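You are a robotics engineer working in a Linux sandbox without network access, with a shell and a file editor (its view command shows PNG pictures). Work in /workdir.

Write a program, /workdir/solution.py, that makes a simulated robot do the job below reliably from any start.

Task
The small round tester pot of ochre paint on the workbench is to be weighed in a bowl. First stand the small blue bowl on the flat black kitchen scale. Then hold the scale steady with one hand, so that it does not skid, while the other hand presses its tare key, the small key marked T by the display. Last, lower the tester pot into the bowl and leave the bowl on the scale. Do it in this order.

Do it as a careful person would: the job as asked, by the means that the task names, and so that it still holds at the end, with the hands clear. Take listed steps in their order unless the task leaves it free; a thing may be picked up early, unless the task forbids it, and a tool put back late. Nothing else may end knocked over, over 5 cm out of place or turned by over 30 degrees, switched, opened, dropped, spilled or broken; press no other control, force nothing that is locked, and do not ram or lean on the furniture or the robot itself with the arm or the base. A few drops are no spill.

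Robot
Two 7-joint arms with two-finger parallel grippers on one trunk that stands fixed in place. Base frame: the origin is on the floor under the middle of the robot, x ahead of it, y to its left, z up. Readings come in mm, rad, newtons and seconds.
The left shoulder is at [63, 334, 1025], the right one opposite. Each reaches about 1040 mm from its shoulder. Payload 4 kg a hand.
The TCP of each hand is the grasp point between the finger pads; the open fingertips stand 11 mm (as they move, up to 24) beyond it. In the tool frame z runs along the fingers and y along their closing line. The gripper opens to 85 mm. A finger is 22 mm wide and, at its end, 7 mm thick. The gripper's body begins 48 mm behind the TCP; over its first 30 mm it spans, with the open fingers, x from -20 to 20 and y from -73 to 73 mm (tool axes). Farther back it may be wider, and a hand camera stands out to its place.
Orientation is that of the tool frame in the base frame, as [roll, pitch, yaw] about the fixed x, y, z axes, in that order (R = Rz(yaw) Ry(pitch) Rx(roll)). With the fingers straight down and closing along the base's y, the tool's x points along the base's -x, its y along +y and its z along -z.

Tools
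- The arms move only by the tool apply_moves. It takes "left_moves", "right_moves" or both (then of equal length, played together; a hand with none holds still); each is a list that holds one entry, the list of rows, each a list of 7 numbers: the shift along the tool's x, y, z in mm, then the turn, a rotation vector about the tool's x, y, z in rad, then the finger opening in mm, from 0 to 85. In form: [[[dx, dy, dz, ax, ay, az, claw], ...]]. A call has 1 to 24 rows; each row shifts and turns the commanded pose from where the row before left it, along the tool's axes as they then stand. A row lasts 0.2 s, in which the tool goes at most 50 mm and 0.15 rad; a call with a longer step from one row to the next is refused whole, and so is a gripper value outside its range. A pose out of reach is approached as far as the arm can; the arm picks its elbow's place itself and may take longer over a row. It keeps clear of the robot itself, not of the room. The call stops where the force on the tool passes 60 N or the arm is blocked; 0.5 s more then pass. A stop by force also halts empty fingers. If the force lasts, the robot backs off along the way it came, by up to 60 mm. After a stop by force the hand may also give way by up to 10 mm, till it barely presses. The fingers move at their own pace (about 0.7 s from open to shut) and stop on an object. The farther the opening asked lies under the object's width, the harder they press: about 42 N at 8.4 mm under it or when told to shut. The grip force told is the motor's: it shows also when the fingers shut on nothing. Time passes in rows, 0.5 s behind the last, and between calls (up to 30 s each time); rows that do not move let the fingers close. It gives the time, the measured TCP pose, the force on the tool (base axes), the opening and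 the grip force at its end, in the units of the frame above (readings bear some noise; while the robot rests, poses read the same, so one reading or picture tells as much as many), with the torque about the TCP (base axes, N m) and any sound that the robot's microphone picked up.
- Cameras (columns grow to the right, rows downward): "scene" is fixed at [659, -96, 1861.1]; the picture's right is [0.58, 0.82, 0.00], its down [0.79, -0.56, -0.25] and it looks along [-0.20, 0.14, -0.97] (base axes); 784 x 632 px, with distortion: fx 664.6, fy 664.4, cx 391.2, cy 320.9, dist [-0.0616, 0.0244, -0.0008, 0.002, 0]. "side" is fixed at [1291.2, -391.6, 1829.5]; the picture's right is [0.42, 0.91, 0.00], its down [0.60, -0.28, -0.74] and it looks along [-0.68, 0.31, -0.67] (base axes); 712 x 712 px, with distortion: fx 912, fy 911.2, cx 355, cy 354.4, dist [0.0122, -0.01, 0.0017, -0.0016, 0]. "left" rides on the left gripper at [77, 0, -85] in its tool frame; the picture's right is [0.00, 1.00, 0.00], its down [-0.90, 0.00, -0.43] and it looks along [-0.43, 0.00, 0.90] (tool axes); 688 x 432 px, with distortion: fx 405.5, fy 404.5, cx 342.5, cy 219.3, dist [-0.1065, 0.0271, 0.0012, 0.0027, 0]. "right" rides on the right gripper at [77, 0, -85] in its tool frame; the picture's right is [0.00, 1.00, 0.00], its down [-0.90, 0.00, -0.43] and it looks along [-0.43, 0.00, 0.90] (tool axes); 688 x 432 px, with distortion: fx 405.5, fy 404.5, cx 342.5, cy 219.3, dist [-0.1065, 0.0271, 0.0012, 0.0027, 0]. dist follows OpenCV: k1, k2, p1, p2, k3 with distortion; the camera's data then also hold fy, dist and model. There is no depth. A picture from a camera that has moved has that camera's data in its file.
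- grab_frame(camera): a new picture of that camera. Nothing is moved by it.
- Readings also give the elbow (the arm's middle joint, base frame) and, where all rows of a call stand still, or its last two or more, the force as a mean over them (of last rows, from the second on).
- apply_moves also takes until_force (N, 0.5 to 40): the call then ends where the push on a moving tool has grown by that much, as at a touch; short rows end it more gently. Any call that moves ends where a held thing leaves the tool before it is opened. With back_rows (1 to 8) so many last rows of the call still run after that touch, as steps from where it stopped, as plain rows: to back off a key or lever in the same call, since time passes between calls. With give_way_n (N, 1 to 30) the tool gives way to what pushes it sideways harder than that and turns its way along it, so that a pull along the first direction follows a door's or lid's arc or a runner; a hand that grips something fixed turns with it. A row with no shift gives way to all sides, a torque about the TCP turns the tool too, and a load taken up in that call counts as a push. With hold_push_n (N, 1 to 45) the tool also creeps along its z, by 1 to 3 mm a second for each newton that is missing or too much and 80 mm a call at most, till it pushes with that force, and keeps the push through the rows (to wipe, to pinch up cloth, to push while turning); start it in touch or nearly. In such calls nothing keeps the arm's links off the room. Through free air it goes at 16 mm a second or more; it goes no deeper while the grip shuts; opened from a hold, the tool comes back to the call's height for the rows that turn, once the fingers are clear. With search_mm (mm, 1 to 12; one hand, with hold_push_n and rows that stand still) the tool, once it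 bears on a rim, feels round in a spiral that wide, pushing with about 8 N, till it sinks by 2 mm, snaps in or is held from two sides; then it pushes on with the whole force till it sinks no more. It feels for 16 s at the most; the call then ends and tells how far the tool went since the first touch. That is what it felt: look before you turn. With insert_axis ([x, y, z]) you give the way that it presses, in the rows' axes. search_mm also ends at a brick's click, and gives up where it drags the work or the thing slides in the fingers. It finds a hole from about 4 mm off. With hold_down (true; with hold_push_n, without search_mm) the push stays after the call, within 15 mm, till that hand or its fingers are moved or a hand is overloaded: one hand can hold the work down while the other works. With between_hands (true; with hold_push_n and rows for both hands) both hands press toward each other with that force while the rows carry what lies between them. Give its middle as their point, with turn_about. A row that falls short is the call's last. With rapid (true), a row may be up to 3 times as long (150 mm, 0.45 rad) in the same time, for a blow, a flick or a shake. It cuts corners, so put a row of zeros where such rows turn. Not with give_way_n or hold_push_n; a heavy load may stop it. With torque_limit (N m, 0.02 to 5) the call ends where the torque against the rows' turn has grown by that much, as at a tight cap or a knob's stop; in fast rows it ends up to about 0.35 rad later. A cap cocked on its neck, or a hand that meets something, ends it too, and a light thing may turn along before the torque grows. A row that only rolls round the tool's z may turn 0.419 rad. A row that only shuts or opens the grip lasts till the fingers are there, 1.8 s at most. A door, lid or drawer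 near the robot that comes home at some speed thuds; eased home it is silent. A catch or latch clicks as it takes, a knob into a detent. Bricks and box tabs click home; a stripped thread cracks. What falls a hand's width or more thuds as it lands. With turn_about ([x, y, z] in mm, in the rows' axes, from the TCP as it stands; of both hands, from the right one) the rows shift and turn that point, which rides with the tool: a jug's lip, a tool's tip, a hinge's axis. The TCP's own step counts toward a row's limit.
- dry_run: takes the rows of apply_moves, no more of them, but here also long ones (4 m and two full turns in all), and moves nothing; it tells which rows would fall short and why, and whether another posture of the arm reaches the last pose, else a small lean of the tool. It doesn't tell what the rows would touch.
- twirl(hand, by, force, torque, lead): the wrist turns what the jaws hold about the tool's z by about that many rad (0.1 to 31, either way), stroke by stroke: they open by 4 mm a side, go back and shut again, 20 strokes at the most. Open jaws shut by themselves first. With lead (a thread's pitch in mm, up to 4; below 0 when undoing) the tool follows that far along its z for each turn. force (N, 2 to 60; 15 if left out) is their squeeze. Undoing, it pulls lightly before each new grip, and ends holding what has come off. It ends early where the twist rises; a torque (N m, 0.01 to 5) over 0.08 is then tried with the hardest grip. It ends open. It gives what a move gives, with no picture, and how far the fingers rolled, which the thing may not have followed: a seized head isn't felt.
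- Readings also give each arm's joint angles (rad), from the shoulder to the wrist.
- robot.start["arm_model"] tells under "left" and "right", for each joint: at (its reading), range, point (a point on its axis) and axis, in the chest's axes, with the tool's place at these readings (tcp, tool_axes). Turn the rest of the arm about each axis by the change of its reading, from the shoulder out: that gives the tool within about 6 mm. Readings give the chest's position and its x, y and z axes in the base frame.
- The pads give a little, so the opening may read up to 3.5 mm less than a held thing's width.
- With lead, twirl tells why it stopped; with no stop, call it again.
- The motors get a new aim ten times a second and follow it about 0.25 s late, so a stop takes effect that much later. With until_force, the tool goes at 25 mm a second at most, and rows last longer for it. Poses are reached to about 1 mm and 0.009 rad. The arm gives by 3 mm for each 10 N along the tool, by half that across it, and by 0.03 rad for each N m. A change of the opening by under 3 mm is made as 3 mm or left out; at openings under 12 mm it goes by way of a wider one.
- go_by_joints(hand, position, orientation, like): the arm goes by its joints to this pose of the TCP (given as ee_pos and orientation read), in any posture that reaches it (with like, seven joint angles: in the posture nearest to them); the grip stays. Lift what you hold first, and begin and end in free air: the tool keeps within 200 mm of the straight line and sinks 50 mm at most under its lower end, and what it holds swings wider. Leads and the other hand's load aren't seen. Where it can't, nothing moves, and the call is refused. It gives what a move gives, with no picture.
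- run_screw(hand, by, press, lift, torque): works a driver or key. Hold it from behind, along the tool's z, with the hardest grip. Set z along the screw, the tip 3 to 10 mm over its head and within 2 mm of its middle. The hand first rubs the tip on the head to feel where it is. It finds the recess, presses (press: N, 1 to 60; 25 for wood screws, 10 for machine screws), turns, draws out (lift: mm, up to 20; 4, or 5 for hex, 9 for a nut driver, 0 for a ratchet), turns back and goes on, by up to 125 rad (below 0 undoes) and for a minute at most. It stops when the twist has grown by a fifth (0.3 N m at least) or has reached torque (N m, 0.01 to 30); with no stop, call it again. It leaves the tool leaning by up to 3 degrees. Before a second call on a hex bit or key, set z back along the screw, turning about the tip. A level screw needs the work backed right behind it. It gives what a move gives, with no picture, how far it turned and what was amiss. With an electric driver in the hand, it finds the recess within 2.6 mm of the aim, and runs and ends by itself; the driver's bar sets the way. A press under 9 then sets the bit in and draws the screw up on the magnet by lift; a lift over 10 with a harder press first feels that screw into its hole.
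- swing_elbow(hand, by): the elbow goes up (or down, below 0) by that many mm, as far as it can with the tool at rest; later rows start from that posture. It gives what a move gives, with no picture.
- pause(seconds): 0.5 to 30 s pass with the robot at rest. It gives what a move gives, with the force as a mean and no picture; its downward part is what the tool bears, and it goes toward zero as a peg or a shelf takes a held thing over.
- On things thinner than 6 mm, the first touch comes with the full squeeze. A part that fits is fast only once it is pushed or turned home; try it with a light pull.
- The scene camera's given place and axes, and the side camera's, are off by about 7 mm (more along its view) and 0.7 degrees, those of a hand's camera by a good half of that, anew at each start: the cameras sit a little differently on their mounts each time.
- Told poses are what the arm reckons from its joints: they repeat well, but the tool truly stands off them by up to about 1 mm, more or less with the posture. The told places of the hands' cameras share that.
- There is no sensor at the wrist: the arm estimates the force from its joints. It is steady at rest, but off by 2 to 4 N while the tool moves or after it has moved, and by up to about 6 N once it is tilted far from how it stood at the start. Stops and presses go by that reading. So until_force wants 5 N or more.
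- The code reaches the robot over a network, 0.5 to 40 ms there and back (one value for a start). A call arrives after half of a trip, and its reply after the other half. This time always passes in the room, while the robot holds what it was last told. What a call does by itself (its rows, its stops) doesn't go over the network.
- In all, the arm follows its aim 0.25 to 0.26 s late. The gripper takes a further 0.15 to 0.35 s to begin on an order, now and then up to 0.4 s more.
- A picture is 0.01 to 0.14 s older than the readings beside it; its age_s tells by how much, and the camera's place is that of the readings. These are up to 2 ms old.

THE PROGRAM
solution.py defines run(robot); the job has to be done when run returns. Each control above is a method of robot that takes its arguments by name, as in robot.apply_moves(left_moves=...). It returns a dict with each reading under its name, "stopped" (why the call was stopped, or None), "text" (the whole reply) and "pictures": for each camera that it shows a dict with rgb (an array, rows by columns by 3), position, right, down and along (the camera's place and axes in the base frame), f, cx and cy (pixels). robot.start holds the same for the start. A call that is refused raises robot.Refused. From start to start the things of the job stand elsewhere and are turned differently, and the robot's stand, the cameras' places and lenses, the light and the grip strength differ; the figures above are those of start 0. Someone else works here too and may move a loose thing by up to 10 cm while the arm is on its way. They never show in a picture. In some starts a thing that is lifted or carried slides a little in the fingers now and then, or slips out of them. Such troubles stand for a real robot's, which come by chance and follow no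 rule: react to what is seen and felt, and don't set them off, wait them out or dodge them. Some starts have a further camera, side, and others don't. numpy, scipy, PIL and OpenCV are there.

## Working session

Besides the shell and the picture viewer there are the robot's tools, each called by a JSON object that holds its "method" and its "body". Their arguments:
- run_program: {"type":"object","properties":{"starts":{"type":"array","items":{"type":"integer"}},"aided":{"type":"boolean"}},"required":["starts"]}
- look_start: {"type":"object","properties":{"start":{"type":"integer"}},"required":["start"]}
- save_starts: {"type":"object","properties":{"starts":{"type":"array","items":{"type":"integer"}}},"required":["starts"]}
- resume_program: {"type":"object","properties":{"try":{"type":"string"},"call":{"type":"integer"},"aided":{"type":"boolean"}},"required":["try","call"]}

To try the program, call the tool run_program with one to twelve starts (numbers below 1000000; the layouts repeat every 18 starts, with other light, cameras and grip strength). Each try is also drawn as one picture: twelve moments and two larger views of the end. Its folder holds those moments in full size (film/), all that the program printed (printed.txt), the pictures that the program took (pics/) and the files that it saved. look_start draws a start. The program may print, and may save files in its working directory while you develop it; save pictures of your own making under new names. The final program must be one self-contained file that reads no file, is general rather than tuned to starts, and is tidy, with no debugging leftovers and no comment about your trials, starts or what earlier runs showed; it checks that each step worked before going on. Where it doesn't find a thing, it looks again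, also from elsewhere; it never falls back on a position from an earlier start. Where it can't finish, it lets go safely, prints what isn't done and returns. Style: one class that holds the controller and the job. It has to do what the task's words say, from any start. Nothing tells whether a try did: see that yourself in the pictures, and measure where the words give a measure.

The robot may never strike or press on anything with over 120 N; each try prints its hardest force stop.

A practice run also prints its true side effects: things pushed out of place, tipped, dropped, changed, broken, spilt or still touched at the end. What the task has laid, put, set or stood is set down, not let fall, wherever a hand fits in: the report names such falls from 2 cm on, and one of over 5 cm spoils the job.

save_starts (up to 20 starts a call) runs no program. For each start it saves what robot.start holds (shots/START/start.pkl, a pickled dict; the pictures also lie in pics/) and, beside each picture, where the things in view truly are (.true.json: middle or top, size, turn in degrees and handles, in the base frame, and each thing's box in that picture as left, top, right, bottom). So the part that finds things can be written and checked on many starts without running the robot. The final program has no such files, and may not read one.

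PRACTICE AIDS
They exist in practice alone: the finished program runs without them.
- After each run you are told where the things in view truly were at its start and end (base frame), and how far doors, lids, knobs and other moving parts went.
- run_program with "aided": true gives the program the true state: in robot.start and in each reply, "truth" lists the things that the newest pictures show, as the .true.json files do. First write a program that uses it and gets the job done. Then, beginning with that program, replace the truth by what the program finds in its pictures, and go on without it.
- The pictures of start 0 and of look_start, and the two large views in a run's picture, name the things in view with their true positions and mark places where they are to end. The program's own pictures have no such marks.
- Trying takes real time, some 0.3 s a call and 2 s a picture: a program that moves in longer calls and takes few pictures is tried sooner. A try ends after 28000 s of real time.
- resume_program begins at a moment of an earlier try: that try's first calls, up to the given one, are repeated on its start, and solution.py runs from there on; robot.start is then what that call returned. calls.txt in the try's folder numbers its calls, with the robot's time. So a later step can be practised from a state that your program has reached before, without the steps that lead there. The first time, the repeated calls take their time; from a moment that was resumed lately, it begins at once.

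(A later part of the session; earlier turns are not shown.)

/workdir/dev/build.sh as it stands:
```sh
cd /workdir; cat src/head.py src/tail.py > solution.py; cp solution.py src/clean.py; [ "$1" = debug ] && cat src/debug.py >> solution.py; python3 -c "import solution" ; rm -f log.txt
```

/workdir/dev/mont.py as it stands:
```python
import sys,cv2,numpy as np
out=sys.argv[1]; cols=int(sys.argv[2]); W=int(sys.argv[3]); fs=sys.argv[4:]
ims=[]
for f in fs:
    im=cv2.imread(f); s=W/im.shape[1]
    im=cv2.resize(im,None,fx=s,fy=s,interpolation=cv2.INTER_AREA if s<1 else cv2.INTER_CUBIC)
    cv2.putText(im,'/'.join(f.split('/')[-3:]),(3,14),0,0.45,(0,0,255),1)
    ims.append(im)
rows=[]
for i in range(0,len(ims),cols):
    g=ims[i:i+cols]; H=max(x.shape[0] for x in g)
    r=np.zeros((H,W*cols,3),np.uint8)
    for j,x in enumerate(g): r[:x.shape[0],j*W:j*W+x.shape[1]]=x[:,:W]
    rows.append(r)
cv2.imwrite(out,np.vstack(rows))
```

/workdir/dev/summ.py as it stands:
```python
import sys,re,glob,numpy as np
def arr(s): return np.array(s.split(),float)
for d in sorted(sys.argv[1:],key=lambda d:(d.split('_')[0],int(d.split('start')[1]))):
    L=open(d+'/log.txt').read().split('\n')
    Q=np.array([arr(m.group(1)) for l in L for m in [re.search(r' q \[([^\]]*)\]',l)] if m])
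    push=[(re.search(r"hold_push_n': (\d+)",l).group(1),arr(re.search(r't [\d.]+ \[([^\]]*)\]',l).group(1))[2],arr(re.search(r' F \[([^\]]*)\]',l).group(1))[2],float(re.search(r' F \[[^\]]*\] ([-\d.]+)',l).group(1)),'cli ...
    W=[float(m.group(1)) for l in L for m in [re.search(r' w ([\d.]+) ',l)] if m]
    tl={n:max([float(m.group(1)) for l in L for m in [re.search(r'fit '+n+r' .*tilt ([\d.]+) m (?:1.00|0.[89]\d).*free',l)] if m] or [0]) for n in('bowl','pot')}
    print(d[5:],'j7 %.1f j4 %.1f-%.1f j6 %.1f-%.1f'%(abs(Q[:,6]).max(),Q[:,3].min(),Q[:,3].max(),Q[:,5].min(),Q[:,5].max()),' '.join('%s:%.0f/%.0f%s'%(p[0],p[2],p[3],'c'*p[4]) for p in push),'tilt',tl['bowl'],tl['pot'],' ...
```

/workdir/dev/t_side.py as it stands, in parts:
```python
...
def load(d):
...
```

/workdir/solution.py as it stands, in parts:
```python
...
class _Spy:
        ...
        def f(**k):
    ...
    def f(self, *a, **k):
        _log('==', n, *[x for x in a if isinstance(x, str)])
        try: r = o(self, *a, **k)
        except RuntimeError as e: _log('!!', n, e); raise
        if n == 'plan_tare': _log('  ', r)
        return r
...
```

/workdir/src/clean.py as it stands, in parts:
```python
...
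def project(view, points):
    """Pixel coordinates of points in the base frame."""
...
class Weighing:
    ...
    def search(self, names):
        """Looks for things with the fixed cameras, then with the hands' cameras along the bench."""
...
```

```bash
cd /workdir; tail -3 solution.py; grep -H "INJECT pot" runs/012_*/log.txt | cut -c1-110; python3 - <<'E'
import glob,cv2,numpy as np,re
ims=[]
def pics(d): return sorted(f for f in glob.glob(d+'/pics/*.png') if not f.split('/')[-1].startswith('000'))
for s,key,offs in ((5,'INJECT pot',(-1,0,1,2)),(10,'INJECT pot',(-1,0,1,2))):
    d=f'runs/012_start{s}'; L=open(d+'/log.txt').read().split('\n'); P=pics(d)
    i=[i for i,l in enumerate(L) if l.startswith(key)][0]; n=sum(' PIC ' in l for l in L[:i])
    for o in offs:
        im=cv2.resize(cv2.imread(P[n+o]),(430,270),interpolation=cv2.INTER_AREA); cv2.putText(im,d[5:]+' '+P[n+o].split('/')[-1],(5,18),0,.5,(0,0,255),2); ims.append(im)
cv2.imwrite('/tmp/m.png',np.vstack([np.hstack(ims[i:i+4]) for i in range(0,len(ims),4)]))
E
```

```text
    return _straight(self, hand, goal, stride, **options)
Weighing.straight = _inj
POT_LO, POT_HI = 110, 260
runs/012_start0/log.txt:INJECT pot 229.90254307917382 168.904179566662 0.0 0 6
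runs/012_start10/log.txt:INJECT pot 123.9526288005972 175.05996156977727 0.0 1 6
runs/012_start11/log.txt:INJECT pot 219.7431543675449 251.0323499251389 175.0 1 3
runs/012_start13/log.txt:INJECT pot 182.715262433181 210.2191932869618 175.00000000000003 1 2
runs/012_start15/log.txt:INJECT pot 237.7858185134595 230.71895419719473 175.00000000000003 0 2
runs/012_start16/log.txt:INJECT pot 223.3450081771344 249.63802908721044 175.0 1 3
runs/012_start5/log.txt:INJECT pot 110.10614879166516 175.71530800027125 0.0 2 6
runs/012_start6/log.txt:INJECT pot 210.3722594524267 206.1052840176824 175.0 0 2
```

View /tmp/m.png

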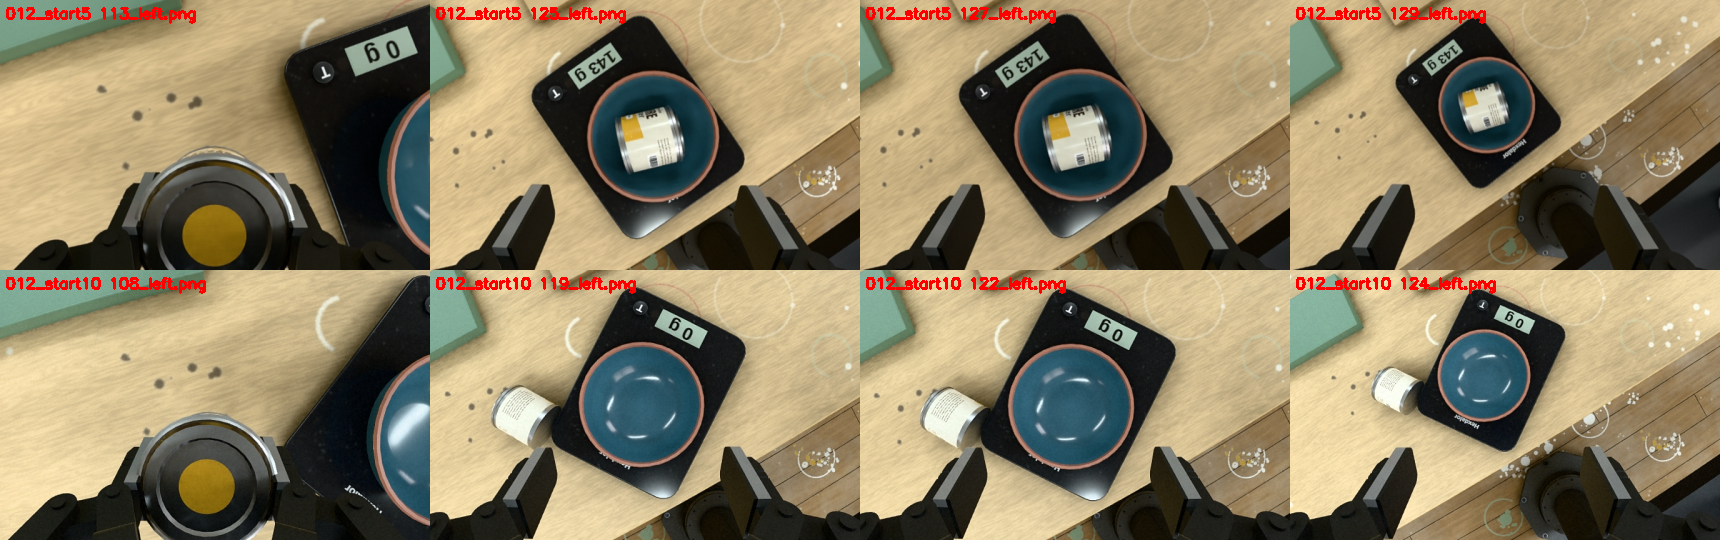

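```bash
cd /workdir; sh dev/build.sh debug; tail -2 solution.py
```

```text
    try: Weighing(_spy).run()
    finally: pickle.dump(_VIEWS, open('views.pkl', 'wb'))
```

{"method": "run_program", "body": {"starts": [16,17,18,19,20,21,22,23,24,25,26,27], "aided": true}}

```text
start 16: the program ran to its end; ended at 125 s after 86 calls; force stops 0; side effects: none; picture: runs/013_start16/film.png
truly, at the start (base frame, mm): small bowl middle [633.0, -372.0, 902.0], turned 73.0 degrees; kitchen scale pan top [562.0, -13.0, 898.0], turned 111.0 degrees; kitchen scale middle [579.0, -7.0, 889.0], turned 111.0 degrees; kitchen scale tare button middle [639.0, 75.0, 899.0], slid to -0.0 (shut 0.0, open 2.0); tester pot middle [620.0, 230.0, 907.0], turned 90.0 degrees; tin lid middle [620.0, 230.0, 937.0], turned 90.0 degrees; painted skirting piece middle [800.0, 250.0, 891.0], turned 86.0 degrees
truly, at the end (base frame, mm): small bowl middle [563.0, -13.0, 920.0], turned 74.0 degrees; kitchen scale pan top [562.0, -14.0, 898.0], turned 111.0 degrees; kitchen scale middle [579.0, -7.0, 889.0], turned 111.0 degrees; kitchen scale tare button middle [639.0, 75.0, 899.0], slid to -0.0 (shut 0.0, open 2.0); tester pot middle [562.0, -14.0, 930.0], turned 90.0 degrees
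truly, parts that move: kitchen scale tare button slides from 0 (shut) to 2 (open) mm: -0 at the start, -0 to 2 on the way, -0 at the end; batten frame left screw turns from 0 (shut) to 1440 (open) degrees: -0 at the start, -0 to -0 on the way, -0 at the end; heat gun switch slides from 0 (shut) to 14 (open) mm: 0 at the start, 0 to 0 on the way, 0 at the end; paint sprayer trigger slides from 0 (shut) to 8 (open) mm: -0 at the start, -0 to -0 on the way, -0 at the end
Done.

start 17: the program ran to its end; ended at 149 s after 101 calls; force stops 0; side effects: none; picture: runs/013_start17/film.png
truly, at the start (base frame, mm): small bowl middle [563.0, -285.0, 902.0], turned -95.0 degrees; kitchen scale pan top [546.0, -4.0, 898.0], turned -148.0 degrees; kitchen scale middle [536.0, 11.0, 889.0], turned -148.0 degrees; kitchen scale tare button middle [443.0, 54.0, 899.0], slid to -0.0 (shut 0.0, open 2.0); tester pot middle [620.0, 280.0, 907.0], turned 90.0 degrees; tin lid middle [620.0, 280.0, 937.0], turned 90.0 degrees
truly, at the end (base frame, mm): small bowl middle [547.0, -5.0, 920.0], turned -93.0 degrees; kitchen scale pan top [546.0, -4.0, 898.0], turned -148.0 degrees; kitchen scale middle [536.0, 11.0, 889.0], turned -148.0 degrees; kitchen scale tare button middle [443.0, 54.0, 899.0], slid to -0.0 (shut 0.0, open 2.0); tester pot middle [547.0, -5.0, 930.0], turned 90.0 degrees
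truly, parts that move: kitchen scale tare button slides from 0 (shut) to 2 (open) mm: -0 at the start, -0 to 1.8 on the way, -0 at the end; batten frame left screw turns from 0 (shut) to 1440 (open) degrees: -0 at the start, -0 to -0 on the way, -0 at the end; heat gun switch slides from 0 (shut) to 14 (open) mm: 0 at the start, 0 to 0 on the way, 0 at the end
Trouble: the bowl isn't where it was
Done.

start 18: the program ran to its end; ended at 159 s after 99 calls; force stops 0; side effects: none; picture: runs/013_start18/film.png
truly, at the start (base frame, mm): small bowl middle [501.0, -308.0, 902.0], turned -179.0 degrees; kitchen scale pan top [609.0, 110.0, 898.0], turned -80.0 degrees; kitchen scale middle [591.0, 107.0, 889.0], turned -80.0 degrees; kitchen scale tare button middle [516.0, 38.0, 899.0], slid to -0.0 (shut 0.0, open 2.0); tester pot middle [620.0, 280.0, 907.0], turned 90.0 degrees; tin lid middle [620.0, 280.0, 937.0], turned 90.0 degrees
truly, at the end (base frame, mm): small bowl middle [610.0, 111.0, 920.0], turned -178.0 degrees; kitchen scale pan top [609.0, 110.0, 898.0], turned -80.0 degrees; kitchen scale middle [591.0, 107.0, 889.0], turned -80.0 degrees; kitchen scale tare button middle [516.0, 38.0, 899.0], slid to -0.0 (shut 0.0, open 2.0); tester pot middle [610.0, 110.0, 930.0], turned 96.0 degrees; tin lid middle [610.0, 110.0, 960.0], turned 96.0 degrees
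truly, parts that move: kitchen scale tare button slides from 0 (shut) to 2 (open) mm: -0 at the start, -0 to 2 on the way, -0 at the end
Trouble: the bowl isn't where it was
Done.

start 19: the program ran to its end; ended at 220 s after 147 calls; force stops 0; side effects: none; picture: runs/013_start19/film.png
truly, at the start (base frame, mm): small bowl middle [476.0, -402.0, 902.0], turned -97.0 degrees; kitchen scale pan top [566.0, -63.0, 898.0], turned -103.0 degrees; kitchen scale middle [548.0, -59.0, 889.0], turned -103.0 degrees; kitchen scale tare button middle [452.0, -93.0, 899.0], slid to -0.0 (shut 0.0, open 2.0); tester pot middle [620.0, 230.0, 907.0], turned 90.0 degrees; tin lid middle [620.0, 230.0, 937.0], turned 90.0 degrees
truly, at the end (base frame, mm): small bowl middle [567.0, -64.0, 920.0], turned -147.0 degrees; kitchen scale pan top [566.0, -63.0, 898.0], turned -103.0 degrees; kitchen scale middle [548.0, -59.0, 889.0], turned -103.0 degrees; kitchen scale tare button middle [452.0, -93.0, 899.0], slid to -0.0 (shut 0.0, open 2.0); tester pot middle [569.0, -64.0, 930.0], turned 126.0 degrees
truly, parts that move: kitchen scale tare button slides from 0 (shut) to 2 (open) mm: -0 at the start, -0 to 2 on the way, -0 at the end; batten frame left screw turns from 0 (shut) to 1440 (open) degrees: -0 at the start, -0 to -0 on the way, -0 at the end; heat gun switch slides from 0 (shut) to 14 (open) mm: 0 at the start, 0 to 0 on the way, 0 at the end
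Trouble: the bowl isn't where it was
Trouble: the right hand was stopped: stopped in row 4 (right hand): the held thing left the tool; the commanded pose is now the measured one
Trouble: the pot has shifted too far in the fingers
Done.

start 20: the program ran to its end; ended at 153 s after 102 calls; force stops 0; side effects: none; picture: runs/013_start20/film.png
truly, at the start (base frame, mm): small bowl middle [622.0, -519.0, 902.0], turned -3.0 degrees; kitchen scale pan top [568.0, -100.0, 898.0], turned 75.0 degrees; kitchen scale middle [585.0, -105.0, 889.0], turned 75.0 degrees; kitchen scale tare button middle [682.0, -74.0, 899.0], slid to -0.0 (shut 0.0, open 2.0); tester pot middle [620.0, 180.0, 907.0], turned 90.0 degrees; tin lid middle [620.0, 180.0, 937.0], turned 90.0 degrees
truly, at the end (base frame, mm): small bowl middle [568.0, -100.0, 920.0], turned -5.0 degrees; kitchen scale pan top [568.0, -100.0, 898.0], turned 75.0 degrees; kitchen scale middle [585.0, -105.0, 889.0], turned 75.0 degrees; kitchen scale tare button middle [682.0, -74.0, 899.0], slid to -0.0 (shut 0.0, open 2.0); tester pot middle [568.0, -101.0, 930.0], turned 88.0 degrees; tin lid middle [568.0, -101.0, 960.0], turned 88.0 degrees
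truly, parts that move: kitchen scale tare button slides from 0 (shut) to 2 (open) mm: -0 at the start, -0 to 1.7 on the way, -0 at the end; batten frame left screw turns from 0 (shut) to 1440 (open) degrees: -0 at the start, -0 to -0 on the way, -0 at the end; heat gun switch slides from 0 (shut) to 14 (open) mm: 0 at the start, 0 to 0 on the way, 0 at the end; paint sprayer trigger slides from 0 (shut) to 8 (open) mm: -0 at the start, -0 to -0 on the way, -0 at the end
Trouble: the bowl isn't where it was
Done.

start 21: the program ran to its end; ended at 125 s after 85 calls; force stops 0; side effects: none; picture: runs/013_start21/film.png
truly, at the start (base frame, mm): small bowl middle [643.0, -396.0, 902.0], turned -12.0 degrees; kitchen scale pan top [591.0, -67.0, 898.0], turned -38.0 degrees; kitchen scale middle [580.0, -81.0, 889.0], turned -38.0 degrees; kitchen scale tare button middle [570.0, -182.0, 899.0], slid to -0.0 (shut 0.0, open 2.0); tester pot middle [670.0, 180.0, 907.0], turned 90.0 degrees; tin lid middle [670.0, 180.0, 937.0], turned 90.0 degrees
truly, at the end (base frame, mm): small bowl middle [593.0, -68.0, 920.0], turned -7.0 degrees; kitchen scale pan top [591.0, -67.0, 898.0], turned -38.0 degrees; kitchen scale middle [580.0, -81.0, 889.0], turned -38.0 degrees; kitchen scale tare button middle [571.0, -182.0, 899.0], slid to -0.0 (shut 0.0, open 2.0); tester pot middle [595.0, -66.0, 930.0], turned 89.0 degrees
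truly, parts that move: kitchen scale tare button slides from 0 (shut) to 2 (open) mm: -0 at the start, -0 to 2 on the way, -0 at the end; heat gun switch slides from 0 (shut) to 14 (open) mm: 0 at the start, 0 to 0 on the way, 0 at the end
Done.

start 22: the program ran to its end; ended at 126 s after 86 calls; force stops 0; side effects: none; picture: runs/013_start22/film.png
truly, at the start (base frame, mm): small bowl middle [615.0, -212.0, 902.0], turned 113.0 degrees; kitchen scale pan top [584.0, 27.0, 898.0], turned 89.0 degrees; kitchen scale middle [602.0, 27.0, 889.0], turned 89.0 degrees; kitchen scale tare button middle [689.0, 81.0, 899.0], slid to -0.0 (shut 0.0, open 2.0); tester pot middle [720.0, 230.0, 907.0], turned 90.0 degrees; tin lid middle [720.0, 230.0, 937.0], turned 90.0 degrees
truly, at the end (base frame, mm): small bowl middle [585.0, 27.0, 920.0], turned 114.0 degrees; kitchen scale pan top [584.0, 27.0, 898.0], turned 89.0 degrees; kitchen scale middle [602.0, 27.0, 889.0], turned 89.0 degrees; kitchen scale tare button middle [689.0, 81.0, 899.0], slid to -0.0 (shut 0.0, open 2.0); tester pot middle [584.0, 29.0, 930.0], turned 92.0 degrees
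truly, parts that move: kitchen scale tare button slides from 0 (shut) to 2 (open) mm: -0 at the start, -0 to 1.9 on the way, -0 at the end; heat gun switch slides from 0 (shut) to 14 (open) mm: 0 at the start, 0 to 0 on the way, 0 at the end
Done.

start 23: the program ran to its end; ended at 170 s after 113 calls; force stops 0; side effects: none; picture: runs/013_start23/film.png
truly, at the start (base frame, mm): small bowl middle [517.0, -338.0, 902.0], turned -114.0 degrees; kitchen scale pan top [544.0, 17.0, 898.0], turned 92.0 degrees; kitchen scale middle [562.0, 18.0, 889.0], turned 92.0 degrees; kitchen scale tare button middle [646.0, 76.0, 899.0], slid to -0.0 (shut 0.0, open 2.0); tester pot middle [620.0, 280.0, 907.0], turned 90.0 degrees; tin lid middle [620.0, 280.0, 937.0], turned 90.0 degrees
truly, at the end (base frame, mm): small bowl middle [568.0, 13.0, 920.0], turned -114.0 degrees; kitchen scale pan top [544.0, 17.0, 898.0], turned 92.0 degrees; kitchen scale middle [562.0, 18.0, 889.0], turned 92.0 degrees; kitchen scale tare button middle [646.0, 76.0, 899.0], slid to -0.0 (shut 0.0, open 2.0); tester pot middle [568.0, 13.0, 930.0], turned 90.0 degrees
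truly, parts that move: kitchen scale tare button slides from 0 (shut) to 2 (open) mm: -0 at the start, -0 to 2 on the way, -0 at the end
Trouble: the bowl has left the pan
Done.

start 24: the program ran to its end; ended at 128 s after 83 calls; force stops 0; side effects: none; picture: runs/013_start24/film.png
truly, at the start (base frame, mm): small bowl middle [489.0, -297.0, 902.0], turned 131.0 degrees; kitchen scale pan top [494.0, 14.0, 898.0], turned 2.0 degrees; kitchen scale middle [495.0, -4.0, 889.0], turned 2.0 degrees; kitchen scale tare button middle [553.0, -88.0, 899.0], slid to -0.0 (shut 0.0, open 2.0); tester pot middle [620.0, 180.0, 907.0], turned 90.0 degrees; tin lid middle [620.0, 180.0, 937.0], turned 90.0 degrees
truly, at the end (base frame, mm): small bowl middle [495.0, 15.0, 920.0], turned 131.0 degrees; kitchen scale pan top [494.0, 14.0, 898.0], turned 2.0 degrees; kitchen scale middle [495.0, -4.0, 889.0], turned 2.0 degrees; kitchen scale tare button middle [553.0, -88.0, 899.0], slid to -0.0 (shut 0.0, open 2.0); tester pot middle [497.0, 16.0, 930.0], turned 88.0 degrees
truly, parts that move: kitchen scale tare button slides from 0 (shut) to 2 (open) mm: -0 at the start, -0 to 2 on the way, -0 at the end; batten frame left screw turns from 0 (shut) to 1440 (open) degrees: -0 at the start, -0 to -0 on the way, -0 at the end
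Done.

start 25: the program ran to its end; ended at 122 s after 83 calls; force stops 0; side effects: none; picture: runs/013_start25/film.png
truly, at the start (base frame, mm): small bowl middle [598.0, -367.0, 902.0], turned -104.0 degrees; kitchen scale pan top [570.0, -40.0, 898.0], turned -144.0 degrees; kitchen scale middle [559.0, -26.0, 889.0], turned -144.0 degrees; kitchen scale tare button middle [464.0, 11.0, 899.0], slid to -0.0 (shut 0.0, open 2.0); tester pot middle [620.0, 230.0, 907.0], turned 90.0 degrees; tin lid middle [620.0, 230.0, 937.0], turned 90.0 degrees
truly, at the end (base frame, mm): small bowl middle [571.0, -41.0, 920.0], turned -102.0 degrees; kitchen scale pan top [570.0, -40.0, 898.0], turned -144.0 degrees; kitchen scale middle [559.0, -26.0, 889.0], turned -144.0 degrees; kitchen scale tare button middle [464.0, 11.0, 899.0], slid to -0.0 (shut 0.0, open 2.0); tester pot middle [571.0, -41.0, 930.0], turned 89.0 degrees
truly, parts that move: kitchen scale tare button slides from 0 (shut) to 2 (open) mm: -0 at the start, -0 to 2 on the way, -0 at the end
Done.

start 26: the program ran to its end; ended at 152 s after 100 calls; force stops 0; side effects: none; picture: runs/013_start26/film.png
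truly, at the start (base frame, mm): small bowl middle [531.0, -331.0, 902.0], turned -87.0 degrees; kitchen scale pan top [559.0, 0.0, 898.0], turned -45.0 degrees; kitchen scale middle [546.0, -13.0, 889.0], turned -45.0 degrees; kitchen scale tare button middle [524.0, -113.0, 899.0], slid to -0.0 (shut 0.0, open 2.0); tester pot middle [620.0, 180.0, 907.0], turned 90.0 degrees; tin lid middle [620.0, 180.0, 937.0], turned 90.0 degrees; painted skirting piece middle [800.0, 200.0, 891.0], turned 86.0 degrees
truly, at the end (base frame, mm): small bowl middle [560.0, -1.0, 920.0], turned -91.0 degrees; kitchen scale pan top [559.0, 0.0, 898.0], turned -45.0 degrees; kitchen scale middle [546.0, -13.0, 889.0], turned -45.0 degrees; kitchen scale tare button middle [524.0, -113.0, 899.0], slid to -0.0 (shut 0.0, open 2.0); tester pot middle [562.0, -2.0, 930.0], turned 87.0 degrees
truly, parts that move: kitchen scale tare button slides from 0 (shut) to 2 (open) mm: -0 at the start, -0 to 2 on the way, -0 at the end; batten frame left screw turns from 0 (shut) to 1440 (open) degrees: -0 at the start, -0 to -0 on the way, -0 at the end; heat gun switch slides from 0 (shut) to 14 (open) mm: 0 at the start, 0 to 0 on the way, 0 at the end
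Trouble: the left hand was stopped: stopped in row 3 (left hand): the held thing left the tool; the commanded pose is now the measured one
Done.

start 27: the program ran to its end; ended at 157 s after 100 calls; force stops 0; side effects: none; picture: runs/013_start27/film.png
truly, at the start (base frame, mm): small bowl middle [676.0, -371.0, 902.0], turned -127.0 degrees; kitchen scale pan top [589.0, -1.0, 898.0], turned -106.0 degrees; kitchen scale middle [572.0, 4.0, 889.0], turned -106.0 degrees; kitchen scale tare button middle [474.0, -26.0, 899.0], slid to -0.0 (shut 0.0, open 2.0); tester pot middle [670.0, 230.0, 907.0], turned 90.0 degrees; tin lid middle [670.0, 230.0, 937.0], turned 90.0 degrees
truly, at the end (base frame, mm): small bowl middle [591.0, 1.0, 920.0], turned -124.0 degrees; kitchen scale pan top [589.0, -1.0, 898.0], turned -106.0 degrees; kitchen scale middle [572.0, 4.0, 889.0], turned -106.0 degrees; kitchen scale tare button middle [474.0, -26.0, 899.0], slid to -0.0 (shut 0.0, open 2.0); tester pot middle [590.0, 1.0, 930.0], turned 92.0 degrees
truly, parts that move: kitchen scale tare button slides from 0 (shut) to 2 (open) mm: -0 at the start, -0 to 2 on the way, -0 at the end; batten frame left screw turns from 0 (shut) to 1440 (open) degrees: -0 at the start, -0 to -0 on the way, -0 at the end
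Trouble: the bowl isn't where it was
Done.
```

```bash
cd /workdir; python3 dev/summ.py runs/013_* | cut -c1-200; python3 - <<'E'
import re,glob
for s in (23,):
    L=open(f'/workdir/runs/013_start{s}/log.txt').read().split('\n'); last=None
    for l in L:
        if l.startswith(('==','!!')): print(l[:80])
        if ' PIC ' in l:
            m=re.search(r"'bowl', array\(\[([^\]]*)\]",l).group(1)
            if m!=last: print('   ',l.split()[0],m); last=m
E
grep -B3 -A8 "held thing left" runs/013_start26/log.txt | cut -c1-190 | head -24;  grep -B6 -A6 -m1 "pot has shifted" runs/013_start19/log.txt | cut -c1-190
```

```text
013_start16 j7 1.5 j4 0.5-1.8 j6 0.5-1.5 10:10/-1 12:12/10c tilt 0.7 0 pics 28 
013_start17 j7 2.2 j4 1.3-2.2 j6 0.4-1.3 10:11/0 12:12/10c tilt 1.1 0 pics 34 ["pick the bowl isn't where it was"]
013_start18 j7 2.3 j4 1.1-2.1 j6 0.5-1.3 10:9/0 12:13/10c tilt 0.9 0 pics 31 ["pick the bowl isn't where it was"]
013_start19 j7 2.4 j4 1.3-2.2 j6 0.5-1.2 10:11/1 12:13/10c tilt 2.0 0 pics 48 ["pick the bowl isn't where it was", 'bring the right hand was stopped: stopped in row 4 (right', 'bring the pot has shift
013_start20 j7 1.7 j4 0.8-1.8 j6 0.5-1.6 10:10/-1 12:12/9c tilt 0.4 0 pics 33 ["pick the bowl isn't where it was"]
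013_start21 j7 1.6 j4 1.2-1.8 j6 0.6-1.4 10:10/-1 12:12/9c tilt 1.4 0 pics 28 
013_start22 j7 1.3 j4 0.7-1.8 j6 0.7-1.4 10:10/-0 12:12/10c tilt 1.2 0 pics 28 
013_start23 j7 2.2 j4 0.7-2.1 j6 0.5-1.6 10:10/0 12:12/10c 10:10/2 12:12/10c tilt 13.7 0 pics 34 ['lower_pot the bowl has left the pan']
013_start24 j7 2.3 j4 1.2-2.2 j6 0.4-1.4 10:10/0 12:12/10c tilt 0.3 0 pics 27 
013_start25 j7 1.7 j4 1.3-1.9 j6 0.5-1.2 10:10/0 12:12/10c tilt 0.5 0 pics 27 
013_start26 j7 2.1 j4 1.4-2.1 j6 0.4-1.2 10:10/-0 12:12/9c tilt 1.1 0 pics 31 ['bring the left hand was stopped: stopped in row 3 (left h']
013_start27 j7 1.8 j4 1.4-1.9 j6 0.5-1.3 10:10/0 12:11/10c tilt 0.4 0 pics 32 ["pick the bowl isn't where it was"]
== let_go
== survey
    7  517., -338.,  902.
== stand_bowl
== pick bowl right
== bring
    17  516., -338.,  945.
    19  531., -159.,  944.
    21 545.,  15., 943.
== set_down
    23 545.,  17., 932.
    25 545.,  17., 920.
    30 538.,  15., 920.
== tare
== plan_tare
== poise right
== poise left
    50 568.,  13., 920.
== lower_pot
!! lower_pot the bowl has left the pan
== let_go
== survey
== tare
== plan_tare
== poise right
== poise left
== lower_pot
== pick pot left
== bring
== set_down
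== let_go
     fit pot [620.2 180.1 937.1] tilt 0.0 m 1.00 s 1.00  ('err', array([0.2, 0.1, 0.6]))
57 apply left  t 103.6 [619.8 180.2 916.8] w 52.4 F [0.4 0.5 1.1] 0.0 q [ 0.   0.5 -0.3  1.7  0.2  0.5  0.1] 
== bring
58 apply left  t 104.9 [620.2 180.  988.4] w 41.5 F [ 0.8  1.2 -1.3] -0.1 q [-0.   0.4 -0.3  1.6  0.1  0.7  0.1] ['stopped in row 3 (left hand): the held thing left the tool; the commanded p
!! bring the left hand was stopped: stopped in row 3 (left hand): the held thing left the tool; the commanded pose is now the measured one
!! lower_pot the left hand was stopped: stopped in row 3 (left hand): the held thing left the tool; the commanded pose is now the measured one
== let_go
59 apply left  t 105.8 [620.2 180.  988.5] w 68.8 F [ 0.8  1.3 -1.4] 0.1 q [-0.   0.4 -0.3  1.6  0.1  0.7  0.1] 
60 apply left  t 107.3 [ 598.9  189.5 1038.6] w 68.5 F [ 0.4  1.4 -2.1] 0.1 q [-0.1  0.3 -0.4  1.6  0.1  0.8  0.1] 
61 go_by left  t 109.5 [ 372.6  447.  1099.6] w 68.8 F [ 1.   0.4 -1.3] 0.0 q [-0.6 -0.1 -0.2  1.8 -0.   1.2  0.1] 
62 apply left  t 110.6 [ 372.7  447.1 1099.7] w 85.2 F [ 0.3  0.4 -1.2] -0.2 q [-0.6 -0.1 -0.2  1.8 -0.   1.2  0.1] 
63 go_by right  t 112.6 [ 373.1 -447.7 1099.7] w 85.2 F [ 0.3 -0.5 -1.1] -1.2 q [-0.6 -0.1 -0.2  1.8 -0.   1.2  0.1] 
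64 apply right  t 113.3 [ 372.9 -447.6 1099.8] w 85.2 F [ 0.6 -0.2 -1.1] -1.2 q [-0.6 -0.1 -0.2  1.8 -0.   1.2  0.1] 
== survey
101 PIC left [('scale', array([548., -59., 889.]), 0), ('bowl', array([567., -64., 920.]), 0), ('pot', array([620., 230., 948.]), 0)]
     fit pot [620.  229.7 979.1] tilt 0.1 m 1.00 s 1.00  ('err', array([-0.1, -0.3,  1.6]))
102 apply left  t 169.2 [595.8 109.3 960.7] w 49.7 F [-2.2  0.7  2.2] 1.1 q [ 0.1  0.5 -0.4  1.7  0.3  0.6 -0.2] 
103 PIC left [('scale', array([548., -59., 889.]), 0), ('bowl', array([567., -64., 920.]), 0), ('pot', array([601., 107., 908.]), 0)]
     fit pot [ 608.9  103.4 1015.4] tilt 0.1 m 0.07 s 1.00  ('err', array([ 7.9, -3.6, 77.9]))
     fit pot [601.2 106.9 938.7] tilt 0.1 m 1.00 s 1.00  ('err', array([ 0.2, -0.1,  1.2]))
!! bring the pot has shifted too far in the fingers
!! lower_pot the pot has shifted too far in the fingers
== let_go
104 apply left {'until_force': 7} t 170.4 [595.5 109.  960.6] w 49.7 F [-2.4  0.6  1.3] 0.6 q [ 0.1  0.5 -0.4  1.7  0.3  0.6 -0.2] ["stopped in row 3 (left hand): the force on the tool chang
105 apply left  t 171.7 [595.5 109.  960.5] w 68.4 F [-2.3  0.   0.5] 0.5 q [ 0.1  0.5 -0.4  1.7  0.3  0.6 -0.2] 
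106 apply left  t 173.4 [ 574.7  118.8 1010.6] w 68.4 F [-2.5  0.  -1.9] 0.4 q [ 0.   0.4 -0.5  1.6  0.3  0.7 -0.2] 
107 go_by left  t 176.5 [ 373.4  446.6 1099.9] w 68.4 F [-2.6 -0.1  0.8] 0.4 q [-0.6 -0.1 -0.2  1.8 -0.   1.2  0.1] 
```

```bash
cd /workdir; awk '/== set_down/{c++} c==1' runs/013_start23/log.txt | sed -n 1,62p | sed "s/('scale', array([^)]*), 0), //; s/, ('pot.*//" | cut -c1-175
```

```text
== set_down
22 apply right  t 42.6 [485.4  -4.3 956.6] w 6.0 F [-2.2 -0.5 -1.3] -0.7 q [ 0.4  0.5 -0.5  1.7  0.5  0.8  0.8] 
23 PIC right [('bowl', array([545.,  17., 932.]), 0)
     fit bowl [544.3  17.9 952.5] tilt 0.5 m 0.95 s 0.63 free ('err', array([-0.5,  0.8, -1.5]))
24 apply right {'until_force': 5} t 44.5 [486.   -4.6 945.2] w 6.0 F [-1.6 -0.5 -2.1] -0.6 q [ 0.4  0.5 -0.5  1.7  0.5  0.8  0.8] ["stopped in row 7 (right hand): the force on
25 PIC right [('bowl', array([545.,  17., 920.]), 0)
     fit bowl [544.6  17.9 941.2] tilt 0.2 m 0.95 s 0.63 free ('err', array([-0.3,  0.9, -0.8]))
26 apply right  t 45.7 [485.3  -3.9 945.4] w 29.9 F [-0.6 -1.2  0.1] -0.7 q [ 0.4  0.5 -0.5  1.7  0.5  0.8  0.8] 
27 apply right  t 47.2 [470.  -10.1 997.4] w 29.9 F [-0.4 -0.7 -2.3] -0.8 q [ 0.3  0.4 -0.6  1.6  0.4  0.9  0.9] 
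28 apply right  t 47.9 [ 469.9  -10.  1008.9] w 29.9 F [ 0.3  0.2 -0.8] -0.5 q [ 0.3  0.4 -0.6  1.6  0.4  0.9  0.9] 
29 apply right  t 50.4 [ 517.8   -1.8 1079.3] w 85.1 F [-1.6 -1.  -3. ] -1.1 q [ 0.4  0.3 -0.3  1.5  0.1  0.9 -0.1] 
30 PIC right [('bowl', array([538.,  15., 920.]), 0)
     fit fingers [ 516.7   -5.6 1077. ] tilt 24.9 m 0.67 s 0.95  
     fit bowl [537.8  13.9 941.2] tilt 0.0 m 1.00 s 1.00  ('err', array([-0.2, -1.1, -0.8]))
     fit scale [561.7  16.8 896.9] tilt 0.0 m 1.00 s 0.98  ('err', array([-0.3, -1.2, -1.1]))
== tare
31 apply right  t 53.8 [ 371.6 -447.1 1099.3] w 85.1 F [1.5 0.5 0.7] -0.6 q [-0.1 -0.1  0.2  1.9  0.   1.2 -0. ] 
32 apply left  t 56.5 [ 593.8  286.4 1079.2] w 85.1 F [-1.3  1.7  0.3] -0.2 q [-0.3  0.3 -0.4  1.6  0.2  0.9 -0.1] 
33 PIC left [('bowl', array([538.,  15., 920.]), 0)
     fit fingers [ 596.3  283.2 1080.9] tilt 25.1 m 0.91 s 0.99  
     fit pot [620.5 278.2 936. ] tilt 0.0 m 1.00 s 1.00  ('err', array([ 0.5, -1.8, -0.5]))
== plan_tare
   ('right', ((-62, -89, 0), np.float64(-0.0), 0.25, np.float64(4.233487751938183)), ((55, -86, 3), np.float64(1.4), 0.25, np.float64(1.5707963267948966)))
34 apply left  t 58.8 [ 372.7  447.8 1098.7] w 85.1 F [-0.2  0.1  0.7] -0.4 q [-0.6 -0.1 -0.2  1.8 -0.   1.2  0.1] 
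== poise right
35 apply right  t 62.7 [ 661.5  -43.9 1043.3] w 0.0 F [ 1.1 -0.9 -0.6] 0.4 q [ 0.3  0.8 -0.1  0.8 -0.1  1.4 -0.4] 
36 apply right  t 64.3 [ 659.2  -41.9 1001.4] w 0.0 F [-0.6 -0.4  0.7] 0.3 q [ 0.3  0.8 -0.1  0.9 -0.1  1.3 -0.4] 
37 PIC right [('bowl', array([538.,  15., 920.]), 0)
     fit scale [560.9  17.5 896.9] tilt 0.0 m 0.93 s 0.48  ('err', array([-1.1, -0.5, -1.1]))
38 apply right {'until_force': 10} t 67.9 [660.1 -41.7 927.3] w 0.0 F [-2.2 -0.5  1.4] 0.3 q [ 0.3  0.8 -0.1  1.  -0.1  1.1 -0.4] 
39 apply right {'hold_push_n': 10} t 70.4 [659.8 -41.6 922.9] w 0.0 F [-3.8 -0.6 10.2] 0.3 q [ 0.3  0.8 -0.1  1.1 -0.1  1.1 -0.4] 
== poise left
40 apply left  t 74.3 [ 649.1   72.4 1045.5] w 0.0 F [-0.8  0.   0.6] 10.1 q [ 0.2  0.8 -0.3  0.7 -0.   1.6 -1.8] 
41 apply left  t 75.9 [ 646.7   69.7 1005.5] w 0.0 F [-1.8 -1.4  0.8] 10.0 q [ 0.2  0.8 -0.3  0.8 -0.   1.4 -1.8] 
42 PIC left [('bowl', array([538.,  15., 920.]), 0)
     fit scale [563.8  17.  897. ] tilt 0.0 m 1.00 s 0.61  ('err', array([ 1.8, -1. , -1. ]))
43 apply left {'until_force': 10} t 79.5 [650.4  72.  930.2] w 0.0 F [-1.  -0.6  0.9] 10.1 q [ 0.2  0.9 -0.3  1.  -0.   1.2 -1.8] 
44 apply left {'hold_push_n': 12} t 82.0 [650.2  71.3 923.9] w 0.0 F [-4.1  1.3 11.9] 9.9 q [ 0.2  0.9 -0.3  1.  -0.   1.2 -1.8] ['heard: click']
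45 apply left  t 83.5 [ 650.9   70.7 1001.3] w 0.0 F [-1.3 -0.3  0. ] 10.5 q [ 0.2  0.8 -0.3  0.8 -0.   1.5 -1.8] 
46 pause right  t 86.0 [659.8 -41.6 922.9] w 0.0 F [-3.7 -0.7 10.1] 0.7 q [ 0.3  0.8 -0.1  1.1 -0.1  1.1 -0.4] 
47 apply right  t 87.5 [ 660.   -41.9 1002.9] w 0.0 F [ 1.   0.7 -2. ] 0.9 q [ 0.3  0.8 -0.1  0.9 -0.1  1.3 -0.4] 
48 apply right  t 90.8 [ 372.8 -447.3 1098.8] w 85.1 F [ 0.1  0.  -2. ] 0.9 q [-0.1 -0.1  0.2  1.9  0.   1.2 -0. ] 
49 apply left  t 94.3 [ 619.5   36.5 1049.2] w 84.9 F [-0.4 -0.5  0. ] -1.4 q [ 0.1  0.5 -0.6  1.3  0.4  1.  -0.3] 
50 PIC left [('bowl', array([568.,  13., 920.]), 0)
     fit scale [561.8  16.2 897.1] tilt 0.0 m 1.00 s 0.64  ('err', array([-0.2, -1.8, -0.9]))
== lower_pot
51 apply left  t 95.4 [ 509.6   33.4 1078.8] w 84.9 F [ 0.  -0.4  1. ] -1.0 q [ 0.1  0.3 -0.7  1.6  0.3  0.9 -0.2] 
52 PIC left [('bowl', array([568.,  13., 920.]), 0)
     fit bowl [537.7  13.2 940.9] tilt 0.0 m 0.03 s 1.00  ('err', array([-30.3,   0.2,  -1.1]))
     fit bowl [563.9  12.1 940.8] tilt 13.7 m 1.00 s 1.00 free ('err', array([ 1. , -1.9, -0.6]))
     fit scale [561.1  15.8 896.8] tilt 0.0 m 1.00 s 0.83  ('err', array([-0.9, -2.2, -1.2]))
!! lower_pot the bowl has left the pan
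== let_go
53 go_by left  t 97.9 [ 373.1  447.4 1099. ] w 84.9 F [-0.4 -0.7 -0.1] -1.2 q [-0.6 -0.1 -0.2  1.8 -0.   1.2  0.1] 
54 apply left  t 98.6 [ 373.9  447.1 1098.8] w 84.9 F [-0.2 -0.6  0.3] -1.2 q [-0.6 -0.1 -0.2  1.8 -0.   1.2  0.1] 
55 go_by right  t 100.6 [ 372.8 -447.  1098.5] w 85.1 F [-1.3 -1.6  0. ] 0.2 q [-0.6 -0.1 -0.2  1.8 -0.   1.2  0.1] 
56 apply right  t 101.3 [ 372.8 -447.  1098.6] w 85.1 F [-1.3 -1.5  0. ] 0.2 q [-0.6 -0.1 -0.2  1.8 -0.   1.2  0.1] 
== survey
57 apply left  t 104.3 [ 534.3   29.8 1079.9] w 84.9 F [-2.3  0.7  0.6] -1.1 q [ 0.1  0.4 -0.7  1.5  0.4  1.  -0.3] 
58 PIC left [('bowl', array([568.,  13., 920.]), 0)
     fit bowl [567.5  11.5 941.1] tilt 0.0 m 1.00 s 1.00  ('err', array([-0.5, -1.5, -0.9]))
     fit scale [561.7  15.8 896.8] tilt 0.0 m 1.00 s 0.80  ('err', array([-0.3, -2.2, -1.2]))
```

```bash
cd /workdir; P=$(ls runs/013_start23/pics/*.png | sed -n 10,19p); python3 dev/mont.py /tmp/m.png 4 430 $(echo $P | tr ' ' '\n' | sed -n '1p;2p;4p;5p;7p;8p;9p;10p'); for d in runs/009_* runs/013_*; do python3 - $d <<'E'
import sys,re,numpy as np
L=open(sys.argv[1]+'/log.txt').read().split('\n'); st=0; B=[]
for l in L:
    if l.startswith('== set_down') and st==0: st=1
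    if st and ' PIC ' in l:
        m=re.search(r"'bowl', array\(\[([^\]]*)\]",l).group(1); b=tuple(float(x) for x in m.split(','))
        if b[2]<921.5 and (not B or np.hypot(b[0]-B[-1][0],b[1]-B[-1][1])>1.5): B.append(b[:2])
if len(B)>1: print(sys.argv[1],B)
E
done
```

```text
runs/009_start14 [(516.0, -17.0), (511.0, -19.0)]
runs/013_start23 [(545.0, 17.0), (538.0, 15.0), (568.0, 13.0)]
```

View /tmp/m.png

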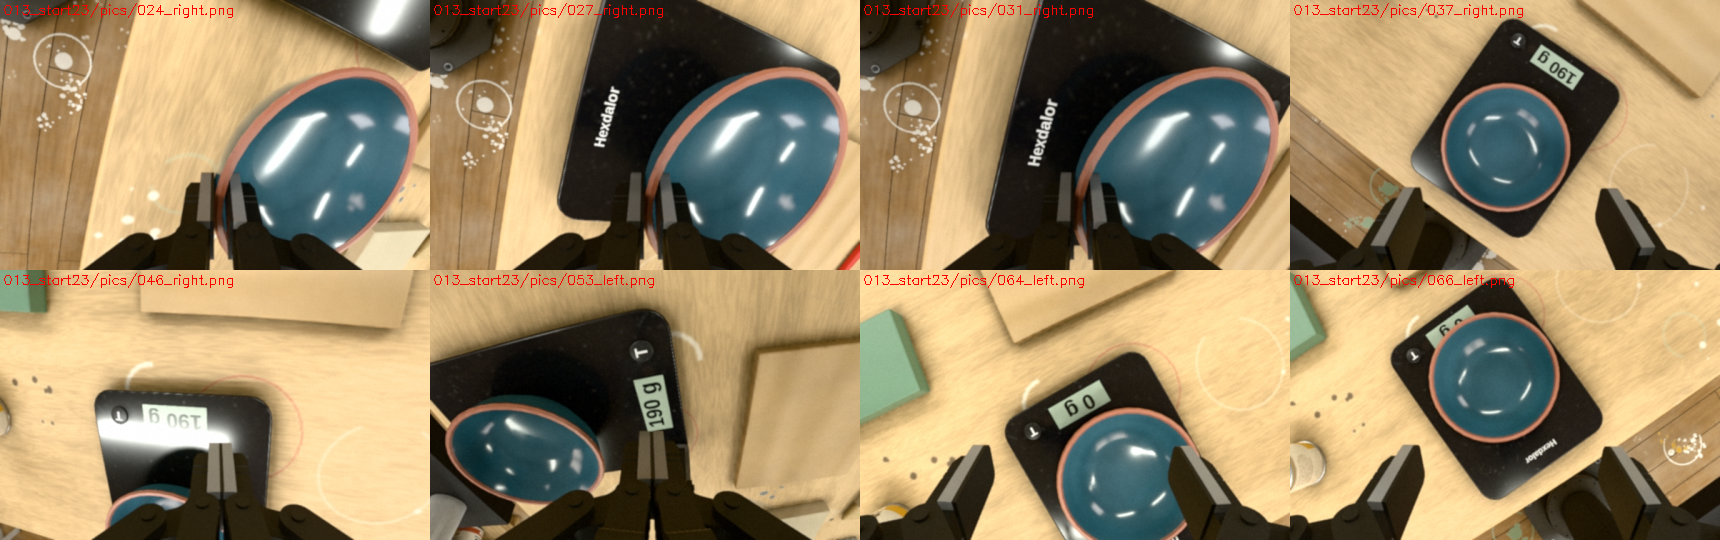

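```bash
cd /workdir; python3 - <<'E'
import pickle
st=pickle.load(open('shots/0/start.pkl','rb'))
for h in('left','right'): print(h,[j['range'] for j in st['arm_model'][h]['joints']] if 'joints' in st['arm_model'][h] else st['arm_model'][h])
E
cat > dev/crop_lying.py <<'E'
import sys; sys.path.insert(0,'dev')
from t_side import *
ims=[]
for d in ('runs/011_start9','runs/012_start5','runs/012_start10'):
    V=list(load(d)); P=V[-1][1]['pot'][:3,3]-[0,0,29.5]; got=[]
    for v,_ in V[-40:]:
        px=project(v,P[None])[0]; im=cv2.imread(v['file']); e=v['pose'][:3,3]-P
        if 45<px[0]<im.shape[1]-45 and 45<px[1]<im.shape[0]-45 and norm(e[:2])/e[2]>.35 and all(norm(e-g)>60 for g in got):
            got.append(e); r=int(v['focal'][0]*55/norm(e)); c=cv2.getRectSubPix(im,(2*r,2*r),tuple(map(float,px))); c=cv2.resize(c,(200,200),interpolation=cv2.INTER_CUBIC)
            cv2.putText(c,'%s az%.0f el%.0f'%(d[-3:],np.degrees(np.arctan2(e[1],e[0])),np.degrees(np.arctan2(e[2],norm(e[:2])))),(3,14),0,.45,(0,0,255),1); ims.append(c)
while len(ims)%6: ims.append(ims[0]*0)
cv2.imwrite('/tmp/m.png',np.vstack([np.hstack(ims[i:i+6]) for i in range(0,len(ims),6)]))
E
python3 dev/crop_lying.py
```

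```text
left {'at': [0.61959, 0.20909, -0.08884, 1.31441, 0.01763, 1.62019, 2.43718], 'range': [[-3.05433, 3.05433], [-2.19911, 2.19911], [-3.05433, 3.05433], [0.03491, 2.53073], [-3.05433, 3.05433], [-2.04204, 2.04204], [-3.05433, 3.05433]], 'point': [[60.0, 330.0, -128.4], [63.1, 334.4, 0.0], [102.4, 314.2, 205.8], [133.8, 284.0, 411.7], [288.1, 144.2, 421.9], [368.6, 75.4, 427.0], [368.2, 75.3, 259.5]], 'axis': [[0.0, 0.0, -1.0], [0.5807, 0.8141, 0.0], [0.1689, -0.1205, 0.9782], [0.649, 0.7606, -0.0184], [0.7604, -0.6477, 0.0481], [0.6485, 0.7612, -0.0008], [-0.0015, 0.0002, -1.0]], 'slides': [False, False, False, False, False, False, False], 'tcp': [368.0, 75.4, 117.5], 'tool_axes': [[-1.0, 0.0012, 0.0015], [0.0012, 1.0, 0.0002], [-0.0015, 0.0002, -1.0]]}
right {'at': [0.70162, -0.07034, 0.23126, 1.43012, 0.01658, 1.78024, 2.67472], 'range': [[-3.05433, 3.05433], [-2.19911, 2.19911], [-3.05433, 3.05433], [0.03491, 2.53073], [-3.05433, 3.05433], [-2.04204, 2.04204], [-3.05433, 3.05433]], 'point': [[60.0, -330.0, -128.4], [63.5, -334.1, 0.0], [56.3, -348.5, 209.9], [42.1, -352.4, 419.8], [221.2, -254.8, 463.2], [313.6, -207.9, 485.2], [313.5, -207.8, 317.7]], 'axis': [[0.0, 0.0, 1.0], [-0.6455, 0.7638, 0.0], [0.0537, 0.0454, -0.9975], [-0.4537, 0.891, 0.0161], [-0.8732, -0.4409, -0.2076], [-0.4507, 0.8927, -0.0001], [0.0002, 0.0002, 1.0]], 'slides': [False, False, False, False, False, False, False], 'tcp': [313.5, -207.8, 175.7], 'tool_axes': [[-1.0, -0.0008, 0.0002], [-0.0008, 1.0, -0.0002], [-0.0002, -0.0002, -1.0]]}
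```

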